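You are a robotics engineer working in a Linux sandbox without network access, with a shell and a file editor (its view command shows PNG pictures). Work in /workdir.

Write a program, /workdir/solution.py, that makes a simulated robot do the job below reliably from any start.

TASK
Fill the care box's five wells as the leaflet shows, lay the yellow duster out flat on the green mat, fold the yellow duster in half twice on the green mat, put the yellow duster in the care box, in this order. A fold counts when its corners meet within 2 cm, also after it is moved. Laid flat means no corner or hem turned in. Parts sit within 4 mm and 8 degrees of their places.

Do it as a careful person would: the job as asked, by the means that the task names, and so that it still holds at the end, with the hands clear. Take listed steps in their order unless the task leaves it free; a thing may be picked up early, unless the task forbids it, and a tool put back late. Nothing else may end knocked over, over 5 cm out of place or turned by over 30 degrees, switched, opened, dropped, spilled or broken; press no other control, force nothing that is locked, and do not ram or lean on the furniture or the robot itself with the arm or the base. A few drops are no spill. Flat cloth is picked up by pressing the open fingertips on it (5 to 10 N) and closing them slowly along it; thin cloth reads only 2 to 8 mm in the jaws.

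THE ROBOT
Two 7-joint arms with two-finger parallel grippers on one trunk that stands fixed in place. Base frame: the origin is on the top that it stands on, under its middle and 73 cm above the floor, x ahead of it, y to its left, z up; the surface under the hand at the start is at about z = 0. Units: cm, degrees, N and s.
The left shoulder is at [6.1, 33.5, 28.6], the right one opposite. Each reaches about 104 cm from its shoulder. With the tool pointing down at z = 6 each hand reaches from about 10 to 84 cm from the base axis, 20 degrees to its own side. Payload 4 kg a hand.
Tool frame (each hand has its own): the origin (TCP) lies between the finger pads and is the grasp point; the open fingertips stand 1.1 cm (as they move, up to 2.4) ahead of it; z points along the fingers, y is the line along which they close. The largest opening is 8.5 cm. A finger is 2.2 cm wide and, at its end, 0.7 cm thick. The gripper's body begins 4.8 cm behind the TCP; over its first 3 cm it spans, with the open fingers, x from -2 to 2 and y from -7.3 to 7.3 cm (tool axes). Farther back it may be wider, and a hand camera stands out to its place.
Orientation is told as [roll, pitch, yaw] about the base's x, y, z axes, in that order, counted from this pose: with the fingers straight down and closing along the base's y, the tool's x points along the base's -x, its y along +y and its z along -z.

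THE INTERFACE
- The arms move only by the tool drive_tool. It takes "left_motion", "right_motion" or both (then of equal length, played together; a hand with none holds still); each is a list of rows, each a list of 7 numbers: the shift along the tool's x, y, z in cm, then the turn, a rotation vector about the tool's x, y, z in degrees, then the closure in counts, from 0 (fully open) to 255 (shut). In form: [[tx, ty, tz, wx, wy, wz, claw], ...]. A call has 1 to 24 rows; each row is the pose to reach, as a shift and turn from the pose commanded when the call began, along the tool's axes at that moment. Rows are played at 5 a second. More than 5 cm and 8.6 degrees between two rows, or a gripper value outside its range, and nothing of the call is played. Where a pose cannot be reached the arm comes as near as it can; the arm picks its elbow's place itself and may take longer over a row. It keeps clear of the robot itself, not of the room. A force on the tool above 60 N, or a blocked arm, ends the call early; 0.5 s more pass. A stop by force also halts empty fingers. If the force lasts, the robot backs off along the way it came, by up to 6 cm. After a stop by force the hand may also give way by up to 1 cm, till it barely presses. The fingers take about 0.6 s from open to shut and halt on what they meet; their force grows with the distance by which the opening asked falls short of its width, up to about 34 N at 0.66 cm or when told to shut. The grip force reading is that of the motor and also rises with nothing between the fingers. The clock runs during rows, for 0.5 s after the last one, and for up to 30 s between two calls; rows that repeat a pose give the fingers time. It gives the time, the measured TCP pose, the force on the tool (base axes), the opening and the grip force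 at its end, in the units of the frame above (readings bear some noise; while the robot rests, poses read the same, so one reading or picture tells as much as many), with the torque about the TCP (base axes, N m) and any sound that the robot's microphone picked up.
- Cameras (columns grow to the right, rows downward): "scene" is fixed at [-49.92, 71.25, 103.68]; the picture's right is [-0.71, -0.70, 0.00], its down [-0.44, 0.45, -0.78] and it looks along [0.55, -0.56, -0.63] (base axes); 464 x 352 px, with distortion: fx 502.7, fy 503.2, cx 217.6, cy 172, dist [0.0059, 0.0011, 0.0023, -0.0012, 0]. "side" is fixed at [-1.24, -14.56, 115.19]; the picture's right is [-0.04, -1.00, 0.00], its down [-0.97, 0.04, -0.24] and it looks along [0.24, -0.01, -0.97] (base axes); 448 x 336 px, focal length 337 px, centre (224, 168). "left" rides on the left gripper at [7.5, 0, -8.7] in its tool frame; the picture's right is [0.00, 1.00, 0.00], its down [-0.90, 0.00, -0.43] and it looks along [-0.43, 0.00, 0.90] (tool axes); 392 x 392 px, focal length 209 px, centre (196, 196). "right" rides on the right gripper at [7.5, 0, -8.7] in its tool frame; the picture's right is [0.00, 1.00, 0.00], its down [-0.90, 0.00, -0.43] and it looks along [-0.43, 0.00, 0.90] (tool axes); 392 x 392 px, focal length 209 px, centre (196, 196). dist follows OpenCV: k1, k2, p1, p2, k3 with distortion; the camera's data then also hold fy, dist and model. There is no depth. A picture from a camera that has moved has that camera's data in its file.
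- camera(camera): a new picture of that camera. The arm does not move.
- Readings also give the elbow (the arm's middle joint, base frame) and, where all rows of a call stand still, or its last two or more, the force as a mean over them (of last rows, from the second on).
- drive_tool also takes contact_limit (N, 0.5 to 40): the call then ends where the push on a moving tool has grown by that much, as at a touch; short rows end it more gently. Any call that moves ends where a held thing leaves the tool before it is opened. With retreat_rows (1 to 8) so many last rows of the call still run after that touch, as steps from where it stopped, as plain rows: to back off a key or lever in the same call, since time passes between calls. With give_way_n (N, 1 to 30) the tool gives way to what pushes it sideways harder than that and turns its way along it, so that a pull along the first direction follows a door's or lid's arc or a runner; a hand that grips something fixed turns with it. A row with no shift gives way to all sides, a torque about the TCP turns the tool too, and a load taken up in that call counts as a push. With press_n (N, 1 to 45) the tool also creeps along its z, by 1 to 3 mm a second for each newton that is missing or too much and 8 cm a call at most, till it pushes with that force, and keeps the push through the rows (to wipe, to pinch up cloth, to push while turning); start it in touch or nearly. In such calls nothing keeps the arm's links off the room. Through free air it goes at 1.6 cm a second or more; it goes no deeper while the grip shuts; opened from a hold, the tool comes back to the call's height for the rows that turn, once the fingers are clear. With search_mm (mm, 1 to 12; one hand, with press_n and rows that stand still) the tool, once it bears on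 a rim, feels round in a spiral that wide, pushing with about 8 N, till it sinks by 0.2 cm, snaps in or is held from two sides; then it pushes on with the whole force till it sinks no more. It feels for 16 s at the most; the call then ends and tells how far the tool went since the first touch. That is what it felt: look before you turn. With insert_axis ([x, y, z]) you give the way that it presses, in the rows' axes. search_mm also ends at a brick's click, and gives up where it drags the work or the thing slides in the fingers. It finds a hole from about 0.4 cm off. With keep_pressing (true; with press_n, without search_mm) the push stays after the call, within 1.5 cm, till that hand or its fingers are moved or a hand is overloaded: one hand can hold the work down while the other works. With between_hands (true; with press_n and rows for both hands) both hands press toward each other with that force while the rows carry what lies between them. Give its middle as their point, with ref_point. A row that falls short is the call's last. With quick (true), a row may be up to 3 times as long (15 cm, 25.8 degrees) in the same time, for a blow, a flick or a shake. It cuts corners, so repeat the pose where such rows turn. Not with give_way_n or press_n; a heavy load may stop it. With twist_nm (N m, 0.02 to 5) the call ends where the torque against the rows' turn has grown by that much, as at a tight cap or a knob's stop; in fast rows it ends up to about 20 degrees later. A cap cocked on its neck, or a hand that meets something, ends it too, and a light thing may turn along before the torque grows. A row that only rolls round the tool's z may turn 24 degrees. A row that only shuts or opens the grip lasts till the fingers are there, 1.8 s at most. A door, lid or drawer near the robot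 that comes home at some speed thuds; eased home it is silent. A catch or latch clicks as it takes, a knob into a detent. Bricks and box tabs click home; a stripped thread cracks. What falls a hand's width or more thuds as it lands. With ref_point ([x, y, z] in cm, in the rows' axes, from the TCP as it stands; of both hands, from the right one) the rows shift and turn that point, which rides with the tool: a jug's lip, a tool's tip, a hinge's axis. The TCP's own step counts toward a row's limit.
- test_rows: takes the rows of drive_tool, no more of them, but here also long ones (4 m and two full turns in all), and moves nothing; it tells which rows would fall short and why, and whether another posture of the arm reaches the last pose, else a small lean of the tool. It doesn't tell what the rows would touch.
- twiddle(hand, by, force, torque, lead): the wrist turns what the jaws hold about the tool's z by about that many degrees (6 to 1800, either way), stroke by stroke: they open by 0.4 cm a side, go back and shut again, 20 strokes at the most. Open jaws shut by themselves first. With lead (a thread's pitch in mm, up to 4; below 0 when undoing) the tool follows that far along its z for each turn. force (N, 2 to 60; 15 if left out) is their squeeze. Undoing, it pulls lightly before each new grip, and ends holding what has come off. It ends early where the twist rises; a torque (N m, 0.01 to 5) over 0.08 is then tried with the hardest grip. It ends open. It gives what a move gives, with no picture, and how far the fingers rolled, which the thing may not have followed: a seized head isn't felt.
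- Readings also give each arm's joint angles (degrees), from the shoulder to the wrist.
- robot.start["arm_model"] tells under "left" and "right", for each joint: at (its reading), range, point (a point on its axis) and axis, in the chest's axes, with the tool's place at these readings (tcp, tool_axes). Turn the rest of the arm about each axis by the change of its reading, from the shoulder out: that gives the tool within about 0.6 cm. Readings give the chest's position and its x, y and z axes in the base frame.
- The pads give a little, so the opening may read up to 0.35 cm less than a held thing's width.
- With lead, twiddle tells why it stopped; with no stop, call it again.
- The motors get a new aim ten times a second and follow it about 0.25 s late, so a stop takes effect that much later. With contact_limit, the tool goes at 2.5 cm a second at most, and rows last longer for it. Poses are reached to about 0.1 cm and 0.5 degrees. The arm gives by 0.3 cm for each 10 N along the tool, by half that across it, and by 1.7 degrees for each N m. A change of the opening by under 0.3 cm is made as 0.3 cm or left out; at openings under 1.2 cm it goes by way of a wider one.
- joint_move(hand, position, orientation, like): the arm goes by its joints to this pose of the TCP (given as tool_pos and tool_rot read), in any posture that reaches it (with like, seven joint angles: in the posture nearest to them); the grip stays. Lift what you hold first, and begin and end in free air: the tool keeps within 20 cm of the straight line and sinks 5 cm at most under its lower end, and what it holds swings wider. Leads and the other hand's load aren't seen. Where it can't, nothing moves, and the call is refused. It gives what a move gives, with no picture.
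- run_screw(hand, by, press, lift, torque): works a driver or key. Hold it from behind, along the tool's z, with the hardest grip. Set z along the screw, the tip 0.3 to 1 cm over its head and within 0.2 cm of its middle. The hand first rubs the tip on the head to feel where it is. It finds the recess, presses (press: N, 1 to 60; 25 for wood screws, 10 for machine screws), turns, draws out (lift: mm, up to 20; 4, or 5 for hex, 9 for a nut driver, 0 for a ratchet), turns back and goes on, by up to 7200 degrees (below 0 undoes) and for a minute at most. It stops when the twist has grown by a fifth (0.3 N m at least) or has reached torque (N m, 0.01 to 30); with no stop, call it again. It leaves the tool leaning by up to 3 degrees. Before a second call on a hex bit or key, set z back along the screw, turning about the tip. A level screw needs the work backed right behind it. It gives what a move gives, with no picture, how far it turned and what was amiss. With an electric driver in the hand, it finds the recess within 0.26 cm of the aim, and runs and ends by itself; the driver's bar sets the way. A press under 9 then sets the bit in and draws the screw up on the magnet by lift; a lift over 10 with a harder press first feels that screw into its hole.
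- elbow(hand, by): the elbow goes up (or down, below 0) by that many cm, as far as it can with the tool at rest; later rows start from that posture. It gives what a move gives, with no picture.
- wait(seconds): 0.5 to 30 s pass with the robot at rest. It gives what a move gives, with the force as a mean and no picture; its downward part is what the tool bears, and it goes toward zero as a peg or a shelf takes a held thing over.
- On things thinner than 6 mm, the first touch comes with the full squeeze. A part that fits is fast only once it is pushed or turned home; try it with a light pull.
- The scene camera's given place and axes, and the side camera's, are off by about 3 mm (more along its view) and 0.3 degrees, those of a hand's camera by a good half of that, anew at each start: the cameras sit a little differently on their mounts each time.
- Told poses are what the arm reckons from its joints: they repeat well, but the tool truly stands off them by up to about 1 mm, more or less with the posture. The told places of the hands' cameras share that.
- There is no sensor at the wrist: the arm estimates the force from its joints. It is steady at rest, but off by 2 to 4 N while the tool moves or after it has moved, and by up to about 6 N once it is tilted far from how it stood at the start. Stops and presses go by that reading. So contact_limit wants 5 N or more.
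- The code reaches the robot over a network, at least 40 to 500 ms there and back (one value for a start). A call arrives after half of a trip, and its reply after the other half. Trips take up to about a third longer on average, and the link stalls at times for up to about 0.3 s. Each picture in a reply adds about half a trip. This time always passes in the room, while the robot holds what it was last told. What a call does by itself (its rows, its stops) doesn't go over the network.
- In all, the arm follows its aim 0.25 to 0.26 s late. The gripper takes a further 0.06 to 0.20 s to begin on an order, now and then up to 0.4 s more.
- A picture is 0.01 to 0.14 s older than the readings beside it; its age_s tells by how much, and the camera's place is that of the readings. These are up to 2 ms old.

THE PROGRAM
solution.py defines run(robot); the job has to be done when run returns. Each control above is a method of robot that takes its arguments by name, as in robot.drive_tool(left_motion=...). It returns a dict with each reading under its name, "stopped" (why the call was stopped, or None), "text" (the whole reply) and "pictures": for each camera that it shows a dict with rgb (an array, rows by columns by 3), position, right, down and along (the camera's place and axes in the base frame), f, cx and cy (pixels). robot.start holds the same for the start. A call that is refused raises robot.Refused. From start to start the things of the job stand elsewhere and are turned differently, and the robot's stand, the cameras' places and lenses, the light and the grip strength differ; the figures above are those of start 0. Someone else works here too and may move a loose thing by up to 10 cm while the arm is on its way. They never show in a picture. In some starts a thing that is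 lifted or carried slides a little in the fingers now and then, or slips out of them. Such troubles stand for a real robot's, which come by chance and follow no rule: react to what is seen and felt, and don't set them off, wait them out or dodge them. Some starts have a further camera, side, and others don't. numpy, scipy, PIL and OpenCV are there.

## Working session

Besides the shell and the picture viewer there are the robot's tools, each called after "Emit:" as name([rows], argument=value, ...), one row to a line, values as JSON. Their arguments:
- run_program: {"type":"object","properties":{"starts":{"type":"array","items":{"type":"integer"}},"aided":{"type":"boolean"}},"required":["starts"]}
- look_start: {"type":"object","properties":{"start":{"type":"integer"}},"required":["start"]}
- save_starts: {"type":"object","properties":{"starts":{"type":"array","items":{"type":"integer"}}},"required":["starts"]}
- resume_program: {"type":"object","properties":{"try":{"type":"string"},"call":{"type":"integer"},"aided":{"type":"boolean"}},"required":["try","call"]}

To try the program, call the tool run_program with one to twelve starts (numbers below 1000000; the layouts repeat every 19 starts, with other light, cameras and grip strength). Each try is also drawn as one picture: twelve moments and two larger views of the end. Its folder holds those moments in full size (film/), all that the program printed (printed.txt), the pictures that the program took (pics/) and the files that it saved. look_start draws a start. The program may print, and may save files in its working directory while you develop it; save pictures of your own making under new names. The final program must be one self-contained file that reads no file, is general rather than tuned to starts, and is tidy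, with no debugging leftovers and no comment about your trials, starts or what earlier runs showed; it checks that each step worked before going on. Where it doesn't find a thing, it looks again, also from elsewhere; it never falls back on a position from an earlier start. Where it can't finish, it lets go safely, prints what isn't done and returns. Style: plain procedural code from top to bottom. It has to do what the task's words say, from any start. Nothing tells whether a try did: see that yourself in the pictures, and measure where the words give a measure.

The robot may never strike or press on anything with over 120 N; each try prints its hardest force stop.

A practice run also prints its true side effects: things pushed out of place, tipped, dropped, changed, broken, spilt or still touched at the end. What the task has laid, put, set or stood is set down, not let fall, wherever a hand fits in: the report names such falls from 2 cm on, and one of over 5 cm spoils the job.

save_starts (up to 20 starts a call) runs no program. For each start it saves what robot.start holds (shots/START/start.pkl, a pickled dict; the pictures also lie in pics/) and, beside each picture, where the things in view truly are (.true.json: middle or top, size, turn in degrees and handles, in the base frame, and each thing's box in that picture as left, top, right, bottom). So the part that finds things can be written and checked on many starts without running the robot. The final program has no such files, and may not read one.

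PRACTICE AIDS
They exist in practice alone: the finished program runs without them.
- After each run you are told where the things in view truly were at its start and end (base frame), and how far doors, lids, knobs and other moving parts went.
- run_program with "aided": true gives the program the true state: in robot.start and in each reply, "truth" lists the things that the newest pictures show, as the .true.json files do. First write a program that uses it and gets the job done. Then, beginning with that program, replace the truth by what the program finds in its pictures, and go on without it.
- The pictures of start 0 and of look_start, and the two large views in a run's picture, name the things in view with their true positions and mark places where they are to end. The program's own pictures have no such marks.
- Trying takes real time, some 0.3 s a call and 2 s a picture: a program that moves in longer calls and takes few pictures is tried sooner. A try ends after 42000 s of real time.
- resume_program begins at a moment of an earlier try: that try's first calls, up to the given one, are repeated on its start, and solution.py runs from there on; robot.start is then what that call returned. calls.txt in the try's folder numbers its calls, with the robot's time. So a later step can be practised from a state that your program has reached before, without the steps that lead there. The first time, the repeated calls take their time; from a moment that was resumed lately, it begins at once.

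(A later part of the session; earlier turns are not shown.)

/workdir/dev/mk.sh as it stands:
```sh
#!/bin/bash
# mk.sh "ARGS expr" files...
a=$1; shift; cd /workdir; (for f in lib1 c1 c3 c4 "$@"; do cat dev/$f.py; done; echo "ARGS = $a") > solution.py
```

```bash
cd /workdir; ls; wc -l s/*.py solution.py; cat s/fold.py
```

```text
__pycache__
bak
dev
mk.sh
mk4.sh
mk6.sh
pics
runs
s
s_old
shots
solution.py
start0
v
   564 s/cloth.py
    33 s/debug.py
   133 s/fold.py
    28 s/main.py
   177 s/models.py
   311 s/motion.py
   499 s/parts.py
   109 s/places.py
    90 s/vision.py
    88 s/x1.py
    54 s/x10.py
     7 s/x2.py
     9 s/x3.py
    71 s/x4.py
    56 s/x5.py
    41 s/x6.py
    12 s/x7.py
    30 s/x8.py
    19 s/x9.py
  1998 solution.py
  4329 total
# ---------------------------------------------------------------- folding and stowing the duster

def lay_crease(plan, trail):
    """Lifts the pinched duster, so that its halves hang together, and lays it down with that crease leading."""
    du('ridge')  #D
    swing(plan['grips'], plan['lift'], step=3.2, hold=1)
    du('hang')  #D
    lay(plan['grips'], plan['lay'], plan.get('slant', 0))
    du('laid')  #D
    S.update(held=[measured(hand)[0] for hand in HANDS], trail=trail)


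def fold_once(outline):
    """Folds the flat duster across. The middle of each side is measured from the hem that was not pinched."""
    far_left, near_left, near_right, far_right = corners(outline)
    sense = -np.sign(way(S['trail'])[0])
    left, right = ((far + near) / 2 + unit(far - near) * sense * max(0, SIDE - dist(far, near)) / 2
                   for far, near in ((far_left, near_left), (far_right, near_right)))
    inward, closing = 2 * unit(right - left), heading(left - right) - 90
    spots = {'left': (on_cloth(left + inward), closing, 5), 'right': (on_cloth(right - inward), closing, 5)}
    reach = max(11, NEAREST + 34 - S['mat'][0][0])
    plan = first_reached((plan for end in (on_mat(reach, -3), on_mat(reach - 0.7, -1.5), on_mat(reach, 1)) for margin in (6, 9)
                          for plan in lay_plans(spots, lay_way(end, 0, 14.6, 28), wrap(-closing), 0.2, margin)), 4.6)
    if plan and take_cloth(plan['poses'], (left + right) / 2, 4.6, 10):
        lay_crease(plan, 180)
        release(HANDS, 5)
    return look_at_duster(on_mat(reach - 6.4, -2), 38, tag='fold1')


def crease_plan(left, right, yaw):
    """The plan by which two hands that face each other fold the strip."""
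    middle, places = at(left + right, 0) / 2, lay_way(on_mat(4.6, -1), -90, 12.8, 21)
    return dict(cost=0, slant=42, grips={'left': (at(left - middle, 0), yaw), 'right': (at(right - middle, 0), yaw + 180)},
                lift=[(place, spin, 0.4) for place, spin, _ in lift_keys(middle, places[0], -yaw)],
                lay=[(at(place, max(place[2], 2.4)), -yaw, 0.4) for place in places[1:]])


def take_arch():
    """Shuts the right hand on both layers of the arch; from one side, if its crown props the jaws. Returns whether it has them."""
    p, R = S['aim']['right']
    for aside in (0, 1.5, -1.5):
        play({'right': [(p + f * aside * R[:, 1], R, c)
                        for f, c in zip((0, 0.5, 1, 1, 1), (claw(4), claw(2.5), claw(1.3), SHUT, SHUT))]})
        log('GAPS', [reading(h, 'finger_gap') for h in HANDS]); picture('right', 'ridge_r')  #D
        if reading('right', 'finger_gap') < 0.75:
            return reading('right', 'finger_gap') > TWO_LAYERS
        play({'right': [(p, R, claw(4))] * 3})
    return False


def fold_again(outline):
    """Folds the strip in half.

    The left hand pinches the crease and draws it up and back. That raises both layers of the open side in an arch
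    between the open fingers of the right hand, which takes it by its faces.
    """
    far_left, near_left, near_right, far_right = corners(outline)
    far, near = (far_left + far_right) / 2, (near_left + near_right) / 2
    yaw = heading(far - near)
    back, aside = way(yaw), 0.4 * way(yaw + 90)
    left, right, axes = at(far - V['inset'] * back + aside, 0.5), at(near + 1.8 * back + aside, 1.2), downward(yaw + 180, -20)
    poses = {'left': at_tips(left, downward(yaw, V['tilt'])), 'right': at_tips(right, axes)}
    plan = dict(crease_plan(left, right, yaw), poses=poses)
    if reach_down(plan, 4.4) or repose('right', (poses['right'][0] + [-4, -20, 20], axes)) and reach_down(plan, 4.4):
        move({'right': [(*poses['right'], claw(6.5))]}, hold=1)
        picture('left', 'down_l')  #D
        if take_cloth({'left': poses['left']}, far if V['inset'] > 1.2 else near, 4.4, 6, TWO_LAYERS):
            picture('left', 'ridge_l'); picture('right', 'down_r')  #D
            p, R = measured('left')
            left, right = p + TIP * R[:, 2], right + 2.7 * back
            move({'left': [at_tips(at(left + draw * back, 5), downward(yaw, -17)) for draw in (0, 2.2)],
                  'right': [at_tips(right + draw * back, axes) for draw in (-2, 0)]}, step=1.5, hold=1)
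            du('arch'); picture('right', 'arch')  #D
            if take_arch() and holds_cloth(HANDS):
                lay_crease(crease_plan(left + 2.2 * back, right, yaw), 90)
                log('GAPS', [reading(h, 'finger_gap') for h in HANDS]); picture('right', 'laid_r')  #D
        release(HANDS, 4)
    return look_at_duster(on_mat(4.6, 4, 0.7), 30, 'right', tag='fold2')


def is_folded(outline, depth, width, allowance):
    """Whether an outline is that of layers that lie on each other."""
    sides, cuts = measures(outline)
    return np.abs(sides - [width, depth, width, depth] - 0.5).max() < 0.9 + allowance and cuts.max() < 1.05 + allowance


def trail(outline, places, tag):
    """Takes the packet by the middle of its second crease and trails it through places, which also squares its layers."""
    _, _, near_right, far_right = corners(outline)
    yaw = heading(far_right - near_right)
    place = on_cloth((far_right + near_right) / 2 + 0.85 * way(yaw + 90), 3)
    plan = dict(cost=0, poses={'right': at_tips(place, turn(way(yaw), 7) @ downward(yaw))}, grips={'right': (ORIGIN, yaw)},
                lift=[(at(place, 6), 0, 0)], lay=[(p, S['box'][1] - yaw, 0) for p in places])
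    if reach_down(plan, 3.1):
        pinch(['right'], 3.1, 8, {'right': way(yaw + 90)})
        du('taken'); picture('right', 'ridge_s')  #D
        if reading('right', 'finger_gap') > TWO_LAYERS:
            swing(plan['grips'], plan['lift'] + plan['lay'], step=2.5)
            du('carried'); picture('right', 'carried')  #D
        release(['right'], 5)
    return look_at_duster(at(places[-1] + 6 * way(90), floor_under(places[-1][None])[0] + 0.55), 32, 'right', tag=tag)


def lies_in_box(outline):
    local = (outline - in_box([3.1, 0, 0])) @ turn(UP, S['box'][1])
    return (np.abs(local[:, :2]) < [10.3, 11.9]).all()


def put_duster_away():
    """Spreads, folds and stows the duster. Where a step goes wrong it begins again with the spreading."""
    shape = look_at_duster(on_mat(-8, 33), 46, tag='heap')
    S.update(held=[], trail=90)
    for allowance in (0, 0.1, 0.2, 0.3, 0.4, 0.5):
        S['done'] = 1
        outline = spread(shape)
        log('RESULT flat')  #D
        S['done'] = 2
        shape = fold_once(outline)
        pairs('fold1')  #D
        if not is_folded(shape['outline'], SIDE / 2, SIDE, allowance):
            continue
        shape = fold_again(shape['outline'])
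        pairs('fold2')  #D
        for _ in range(3):
            if is_folded(shape['outline'], SIDE / 2, SIDE / 2, allowance + 0.1) and lies_on_mat(shape['outline']):
                S['done'] = 3
                shape = trail(shape['outline'], [in_box([3.1, y, z]) for y, z in ((10, 8), (0, 7), (-4, 4), (-6, 2.4))], 'stow')
                pairs('stow')  #D
                if is_folded(shape['outline'], SIDE / 2, SIDE / 2, allowance) and lies_in_box(shape['outline']):
                    return
    raise Failed('the duster does not stay folded')
```

```bash
cd /workdir; cat s/x10.py; cat s/main.py; cat s/debug.py; cat mk.sh
```

```text
V = dict(inset=1.6, tilt=-12)
WAYS = dict(A=((-10, 8), (-14.5, 6), (-17.5, 2.4)), C=((-5, 11.5), (-12, 10), (-17.5, 2.4)),
            B=((-12, 14), (0, 17.5), (14, 17.5), (13, 15), (5, 12.5), (-11.5, 4), (-15, 2.4)))


def iron(outline):
    C = np.array(true('yellow duster')['own_corners']); k = C[:, 2].argmax()
    if C[k, 2] < 0.9:
        return False
    index = int(np.linalg.norm(corners(outline) - C[k], axis=1).argmin()); hand = HANDS[index // 2]
    place, shift = corner_stroke(outline, index, 5.5, 2.2)
    keys = [(at(place, 16), 0, 0)]
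    stand_by(other(hand))
    if not first_reached(pinch_plans({hand: (on_cloth(place), heading(shift), 2, shift)}, keys, keys), 1.3):
        return False
    du('iron0')
    play({hand: [(S['aim'][hand][0] + f * shift, S['aim'][hand][1], claw(1.3 + f * 4.4)) for f in [0, 0, *np.linspace(0, 0.5, 5), 0.5]]}, press_n=4)
    picture(hand, 'iron')
    play({hand: [(S['aim'][hand][0] + (f - 0.5) * shift, S['aim'][hand][1], claw(1.3 + f * 4.4)) for f in [0.5] * 4 + [*np.linspace(0.5, 0.9, 8)] + [0.9] * 4]}, press_n=25)
    show(hand, 'ironed'); picture(hand, 'iron')
    play({hand: [(measured(hand)[0] + z * UP, S['aim'][hand][1], S['claw'][hand]) for z in (1, 3, 6, 10)]})
    log('IRON', k, C[k], true('yellow duster')['own_corners'][k])
    return True


def put_duster_away():
    shape = look_at_duster(on_mat(-8, 33), 46, tag='heap')
    S.update(held=[], trail=90)
    n = int(round(S['robot'].start['left_tool_pos'][0] * 100))
    for attempt in range(9):
        outline = spread(shape)
        if time.time() - T0 < LIMIT - 600 and iron(outline):
            shape = look_at_duster(on_mat(0, 0), tag='ironed')
            sides, cuts = measures(shape['outline'])
            outline = shape['outline'] if sides.min() > 30 and cuts.max() < 1 else spread(shape)
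        log('RESULT flat')
        n += 1; V.update((dict(inset=1.6, tilt=-12), dict(inset=0.9, tilt=-6))[n % 2]); first = 'ACAB'[n // 2 % 4]; log('VAR', V, first)
        shape = fold_once(outline)
        pairs('fold1')
        if not is_folded(shape['outline'], SIDE / 2, SIDE, 0.1):
            continue
        shape = fold_again(shape['outline'])
        pairs('fold2')
        for name in (first + 'B')[:1 + (first != 'B')]:
            if is_folded(shape['outline'], SIDE / 2, SIDE / 2, 1.5):
                shape = trail(shape['outline'], [on_mat(4.6, y, z) for y, z in WAYS[name][name == first == 'B':]], 'trail' + name)
                pairs('trail' + name)
        if is_folded(shape['outline'], SIDE / 2, SIDE / 2, 1.5):
            shape = trail(shape['outline'], [in_box([3.1, y, z]) for y, z in ((10, 8), (0, 7), (-4, 4), (-6, 2.4))], 'stow')
            pairs('stow')
        if time.time() - T0 > LIMIT - 1500:
            return


# ---------------------------------------------------------------- the job

STEPS = ('fill the wells', 'lay the duster out flat', 'fold it twice', 'put it in the box')


def let_go_safely():
    """Lowers whatever a hand still holds till it rests, opens the hand and lifts it clear."""
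    for hand in HANDS:
        p, R = S['aim'][hand] = measured(hand)
        gap = reading(hand, 'finger_gap')
        if S['claw'][hand] == SHUT and gap > THIN:
            move({hand: [(at(p, TIP + 1), R)]}, step=0.5, contact_limit=6)
            let_go(hand, min(gap + 2, 8.5))
        move({hand: [raised(S['aim'][hand], 20)]})


def run(robot):
    begin(robot)
    try:
        fill_wells()
        put_duster_away()
        log('DONE')  #D
    except (Failed, robot.Refused) as trouble:
        log('FAILED', trouble)  #D
        print(f"Not done: {', '.join(STEPS[S['done']:])} ({trouble}).")
        let_go_safely()
import pickle, time
np.set_printoptions(precision=2, suppress=True, linewidth=200)
LIMIT = 4000; T0 = time.time(); S.update(calls=0, n=0, truth={})
def log(*a):
    with open('log.txt', 'a') as f:
        print('[%5.1f|%4.0f|%d]' % (S['last']['clock'], time.time() - T0, S['calls']), *a, file=f)
def said(r):
    return [l for l in r['text'].split('\n') if not l.startswith(('left_', 'right_', 'chest', 'clock', 'truth'))]
def keep(r, cam, tag):
    S['calls'] += 1; S['n'] += 1
    for t in r.get('truth') or []: S['truth'][t['name'] + (' top' if 'top' in t else '')] = t
    pickle.dump({'pic': r['pictures'][cam], 'truth': r.get('truth'), 'read': {k: v for k, v in S['last'].items() if k not in ('pictures', 'truth', 'text')}}, open('p%02d_%s.pkl' % (S['n'], tag or cam), 'wb'))
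def show(h, tag=''):
    r = S['last']
    log(tag, h, r[h + '_tool_pos'], 'F', r[h + '_wrist_force'], 'gap', r[h + '_finger_gap'], 'gf', r[h + '_grip_force'], 'q', np.round(r[h + '_joint angles']).astype(int))
def shows(hands, tag=''):
    for h in hands: show(h, tag)
def true(name):
    for t in S['last'].get('truth') or []: S['truth'][t['name'] + (' top' if 'top' in t else '')] = t
    return S['truth'].get(name)
def du(tag=''):
    t = true('yellow duster')
    if t: log(tag, 'duster', t['own_corners'], t['top_z'], t['lies_open'])
NAMES = {'jar': 'beeswax jar', 'bottle': 'oak oil bottle', 'green pot': 'green touch-up pot', 'blue pot': 'blue touch-up pot', 'cork': 'cork block'}
def told(name):
    t = true(NAMES[name])
    log('found', name, S['parts'][name], t and (t['centre'], t['yaw'], t['tilt']), np.round(S['fit'][:2], 2))


def pairs(tag):
    t = true('yellow duster')
    if t:
        C = np.array(t['own_corners']); log('RESULT', tag, sorted(round(float(np.linalg.norm(C[i] - C[j])), 1) for i in range(4) for j in range(i)))
#!/bin/bash
cd /workdir; (cat s/motion.py s/debug.py; for f in "$@"; do cat s/$f.py; done) > solution.py
python3 dev/lint.py solution.py
```

```bash
cd /workdir; cat s/motion.py
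```

```text
"""Fills the care box's wells, spreads the duster, folds it twice and puts it in the box."""
import cv2
import numpy as np
from scipy import ndimage, spatial
from scipy.spatial.transform import Rotation as Rot

UP = np.array([0.0, 0.0, 1.0])
HANDS = ('left', 'right')
SHOULDER = {'left': np.array([6.0, 33.0, 28.6]), 'right': np.array([6.0, -33.0, 28.6])}
UPPER_ARM, FOREARM, WRIST = 42.1, 31.4, 30.95
TIP = 2.35                                  # fingertips ahead of the TCP, jaws half shut or less
EYE = np.array([7.5, 0.0, -8.7])            # hand camera in the tool frame
ZERO_POSE = np.diag([-1.0, 1.0, -1.0])
SHUT = 255

S = {}                                      # robot, newest readings, commanded poses, things found


class Failed(Exception):
    """A step could not be done."""


# ---------------------------------------------------------------- geometry

def unit(v):
    return np.asarray(v, float) / np.linalg.norm(v)


def wrap(angle):
    return (angle + 180) % 360 - 180


def heading(v):
    return float(np.degrees(np.arctan2(v[1], v[0])))


def way(angle):
    return np.array([np.cos(np.radians(angle)), np.sin(np.radians(angle)), 0.0])


def at(p, z):
    return np.array([p[0], p[1], z], float)


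def dist(a, b):
    return float(np.hypot(a[0] - b[0], a[1] - b[1]))


def turn(axis, angle):
    return Rot.from_rotvec(unit(axis) * angle, degrees=True).as_matrix()


def downward(yaw, tilt=0):
    """Tool axes with the camera on the side yaw, the fingers tilted toward that side about their closing line."""
    c, s = np.cos(np.radians(tilt)), np.sin(np.radians(tilt))
    return np.stack([c * way(yaw) + s * UP, way(yaw - 90), s * way(yaw) - c * UP], axis=1)


def lean_and_yaw(R):
    axis = np.cross(-UP, R[:, 2])
    size = np.linalg.norm(axis)
    lean = axis / size * np.arctan2(size, -R[2, 2]) if size > 1e-9 else axis
    return lean, heading(Rot.from_rotvec(-lean).apply(R[:, 0]))


def ring(centre, radius, z, count=16):
    a = np.linspace(0, 2 * np.pi, count, endpoint=False)
    return np.stack([centre[0] + radius * np.cos(a), centre[1] + radius * np.sin(a), np.full(count, float(z))], axis=1)


def frame(centre, yaw, length, width, z, step=1.0):
    """Points along the sides of a level rectangle, counterclockwise."""
    corners = [at(centre, z) + u * length / 2 * way(yaw) + v * width / 2 * way(yaw + 90)
               for u, v in ((1, 1), (-1, 1), (-1, -1), (1, -1), (1, 1))]
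    return np.vstack([np.linspace(a, b, int(np.ceil(dist(a, b) / step)), endpoint=False)
                      for a, b in zip(corners, corners[1:])])


# ---------------------------------------------------------------- the arms

def posture(hand, p, R):
    """Elbow-up joint angles for a pose, and the distance from shoulder to wrist."""
    w = p - WRIST * R[:, 2] - SHOULDER[hand]
    span = np.linalg.norm(w)
    a, b, d = UPPER_ARM, FOREARM, np.clip(span, 12, UPPER_ARM + FOREARM - 0.01)
    q1 = np.arctan2(w[1], w[0])
    q2 = np.arccos(w[2] / span) - np.arccos((a * a + d * d - b * b) / (2 * a * d))
    q4 = np.pi - np.arccos((a * a + b * b - d * d) / (2 * a * b))
    M = (turn(UP, np.degrees(q1)) @ turn([0, 1, 0], np.degrees(q2 + q4))).T @ R * [-1, -1, 1]
    q5, q6, q7 = np.arctan2(M[1, 2], M[0, 2]), np.arccos(np.clip(M[2, 2], -1, 1)), np.arctan2(M[2, 1], -M[2, 0])
    s = 1 if hand == 'left' else -1
    return np.degrees([-s * q1, q2, 0, q4, s * q5, q6, s * q7]), span


def slack(hand, p, R):
    """How far inside its comfortable range the arm is at a pose, in cm; below 0 when outside."""
    q, span = posture(hand, p, R)
    return min(span - 27.5, 70.5 - span, (105 - q[5]) / 3, (166 - abs(q[6])) / 8, (150 - abs(q[4])) / 8)


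def reading(hand, name):
    return S['last'][hand + '_' + name]


def measured(hand):
    R = Rot.from_euler('xyz', reading(hand, 'tool_rot'), degrees=True).as_matrix() @ ZERO_POSE
    return np.array(reading(hand, 'tool_pos'), float), R


def claw(gap):
    return float(np.interp(gap, [0, 4.17, 5.24, 8.52], [229, 126.5, 100, 0]))


def begin(robot):
    S.update(robot=robot, last=robot.start, parts={}, seated=set(), done=0)
    if 'clock' not in robot.start: S['last'] = robot.wait(seconds=0.5)  #D
    S['aim'] = {hand: measured(hand) for hand in HANDS}
    S['claw'] = {hand: claw(reading(hand, 'finger_gap')) for hand in HANDS}


def rows_for(hand, path):
    """Rows for poses, counted from the commanded one; a turn past half a circle goes on the same way round."""
    (p0, R0), rows, spin = S['aim'][hand], [], np.zeros(3)
    for p, R, closure in path:
        short = Rot.from_matrix(R0.T @ R).as_rotvec(degrees=True)
        spin = min(short, short - 360 * short / max(np.linalg.norm(short), 1e-9), key=lambda v: np.linalg.norm(v - spin))
        rows.append([float(value) for value in (*R0.T @ (p - p0), *spin, closure)])
    return rows


def play(paths, **options):
    """Plays rows, given for each hand as (position, axes, closure). Returns whether all were reached.

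    Rows count from the commanded pose. The note of that is set right whenever a hand has come to rest.
    """
    count = max(len(path) for path in paths.values())
    for k in range(0, count, 24):
        part = {hand: (path + path[-1:] * (count - len(path)))[k:k + 24] for hand, path in paths.items()}
        reply = S['last'] = S['robot'].drive_tool(**{h + '_motion': rows_for(h, part[h]) for h in part}, **options)
        S['calls'] += 1  #D
        short = bool(reply['stopped']) or 'short' in reply['text']
        if short: log('SHORT', *[measured(h)[0] for h in part], ' '.join(l[:130] for l in said(reply) if 'allow a turn' not in l))  #D
        for hand, path in part.items():
            p, R, S['claw'][hand] = path[-1]
            here, axes = measured(hand)
            resting = len(path) > 1 and np.allclose(path[-2][0], p) and np.allclose(path[-2][1], R)
            if not short and 'press_n' not in options and np.linalg.norm(here - p) > 0.6: log('LAG', hand, p, here - p)  #D
            if 'press_n' in options and not reply['stopped']:
                p, R = here + 0.03 * options['press_n'] * axes[:, 2], axes
            elif short or resting:
                p, R = here, axes
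            S['aim'][hand] = (p, R)
        if short:
            return False
    return True


def move(ways, step=4.5, hold=0, **options):
    """Moves the hands together through waypoints (position, axes[, closure])."""
    count = max(len(w) for w in ways.values())
    points = {hand: [(*S['aim'][hand], S['claw'][hand])] for hand in ways}
    for hand, w in ways.items():
        for goal in w + w[-1:] * (count - len(w)):
            points[hand].append((goal[0], goal[1], goal[2] if len(goal) > 2 else points[hand][-1][2]))
    spins = {h: [Rot.from_matrix(a[1].T @ b[1]).as_rotvec() for a, b in zip(P, P[1:])] for h, P in points.items()}
    costs = [max(max(np.linalg.norm(P[i + 1][0] - P[i][0]) / step, np.degrees(np.linalg.norm(spins[h][i])) / 8, 1e-3)
                 for h, P in points.items()) for i in range(count)]
    ends = np.concatenate([[0], np.cumsum(costs)])
    paths = {hand: [] for hand in ways}
    for t in np.linspace(0, ends[-1], int(np.ceil(ends[-1])) + 1)[1:]:
        i = min(np.searchsorted(ends, t) - 1, count - 1)
        f = (t - ends[i]) / costs[i]
        for hand, P in points.items():
            R = P[i][1] @ Rot.from_rotvec(spins[hand][i] * f).as_matrix()
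            paths[hand].append((P[i][0] + f * (P[i + 1][0] - P[i][0]), R, P[i + 1][2]))
    return play({hand: path + path[-1:] * hold for hand, path in paths.items()}, **options)


def stay(hands, closures, rises=None, **options):
    """Works the jaws on the spot, or straight above it."""
    rises = [0] * len(closures) if rises is None else rises
    return play({h: [(S['aim'][h][0] + z * UP, S['aim'][h][1], c) for c, z in zip(closures, rises)] for h in hands},
                **options)


def settle(hand, pose, step=2.5):
    """Brings a hand to rest at a pose, as exactly as its readings tell."""
    for _ in range(3):
        move({hand: [pose]}, step=step, hold=2)
        if np.linalg.norm(S['aim'][hand][0] - pose[0]) < 0.06:
            break


def reachable(ways):
    """Whether the hands can go together through their poses."""
    S['calls'] += 1  #D
    try:
        text = S['robot'].test_rows(**{hand + '_motion': rows_for(hand, [(*pose[:2], 0) for pose in poses])
                                       for hand, poses in ways.items()})['text']
    except S['robot'].Refused as e:
        log('TEST REFUSED', e)  #D
        return False
    if 'short' in text: log('TEST', text[:200])  #D
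    return 'short' not in text


def route(hand, start, goal, bow=0, count=8):
    """Waypoints on which the wrist swings round the shoulder and the last joint keeps off its stop, bowed sideways."""
    ends = []
    for p, R in (start, goal):
        w = p - WRIST * R[:, 2] - SHOULDER[hand]
        lean, yaw = lean_and_yaw(R)
        ends.append([np.hypot(w[0], w[1]), heading(w), p[2], wrap(yaw - heading(w)), *turn(UP, -heading(w)) @ lean])
    poses = []
    for k, (radius, bearing, z, yaw, *lean) in enumerate(np.linspace(*ends, count + 1)[1:], 1):
        R = turn(UP, bearing) @ Rot.from_rotvec(lean).as_matrix() @ downward(yaw)
        aside = bow * np.sin(np.pi * k / count) * way(heading(goal[0] - start[0]) + 90)
        poses.append((at(SHOULDER[hand] + radius * way(bearing) + WRIST * R[:, 2] + aside, z), R))
    return poses


def raised(pose, z):
    return at(pose[0], max(pose[0][2], z)), pose[1]


def repose(hand, pose):
    """Goes to a pose by the joints, ending elbow-up. Returns whether the arm did."""
    p, R = pose
    angles = Rot.from_matrix(R @ ZERO_POSE).as_euler('xyz', degrees=True)
    try:
        S['last'] = S['robot'].joint_move(hand=hand, position=p.tolist(), orientation=angles.tolist(),
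                                          like=posture(hand, p, R)[0].tolist())
    except S['robot'].Refused as e:
        log('REFUSED', hand, p, e)  #D
        return False
    S['calls'] += 1  #D
    S['last'] = S['robot'].wait(seconds=0.5)
    S['calls'] += 1  #D
    S['aim'][hand] = measured(hand)
    return np.linalg.norm(S['aim'][hand][0] - p) < 1.5


def askew(hand):
    """How far the joints have wandered from the elbow-up posture, in degrees."""
    return np.abs(posture(hand, *measured(hand))[0] - reading(hand, 'joint angles')).max()


def straighten(hand):
    """Brings an arm whose hand is in free air back to the elbow-up posture, if it has wandered far from it."""
    if askew(hand) > 60:
        show(hand, 'ASKEW')  #D
        side = SHOULDER[hand] * [0, 1, 0] / 33
        places = [np.array([x, 0, z]) + y * side for x, y, z in ((42, 42, 34), (26, 68, 34), (50, 24, 36))]
        any(repose(hand, pose) for pose in [S['aim'][hand]] + [(p, downward(heading(p - SHOULDER[hand]))) for p in places])


def ways_to(hand, goal, height=16, count=8):
    """Lists of waypoints to a pose, clear of the leaflet and no lower than height on the way."""
    start = raised(S['aim'][hand], height)
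    for bow in (0, 12, -12, 24, -24):
        path = route(hand, start, raised(goal, height), bow, count)
        if all(clearance(*pose, 8.5, leaflet()) > 0.5 for pose in path):
            yield [start] + path + [goal]


def free_way(hand, goal, height=16):
    """The first way to a pose that the arm can follow, or None."""
    return next((path for path in ways_to(hand, goal, height) if reachable({hand: path})), None)


def travel(hand, goal, height=16):
    """Takes an empty hand to a pose, opening it on the way. Returns whether it got there."""
    path = free_way(hand, goal, height)
    if path and move({hand: path[:1] + [(*pose, 0) for pose in path[1:]]}):
        return True
    move({hand: [raised(S['aim'][hand], 26)]})
    stay([hand], [0])
    return repose(hand, raised(goal, 26)) and move({hand: [goal]})


def park(hand):
    """Takes a hand out of the other one's way."""
    p, yaw = ([36, 52, 30], 25) if hand == 'left' else ([24, -70, 32], -60)
    pose = np.array(p, float), downward(yaw)
    if np.linalg.norm(S['aim'][hand][0] - p) > 3:
        travel(hand, pose)
    straighten(hand)


def other(hand):
    return HANDS[hand == 'left']


def eye_pose(hand, eye, yaw, tilt=0):
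    """The pose that puts a hand's camera at eye, or as near below it as the arm reaches."""
    for drop in range(0, 30, 2):
        for more in (0, 6, 12, 18, 24):
            R = downward(yaw, tilt + more)
            z = eye[2] - drop
            p = at(eye, z) - way(yaw) * z * np.tan(np.radians(more)) - R @ EYE
            if slack(hand, p, R) >= 0:
                return p, R
    return None


def picture(hand, tag=None):
    reply = S['robot'].camera(camera=hand)
    keep(reply, hand, tag)  #D
    return study(reply['pictures'][hand], measured(hand), reading(hand, 'finger_gap'))
```

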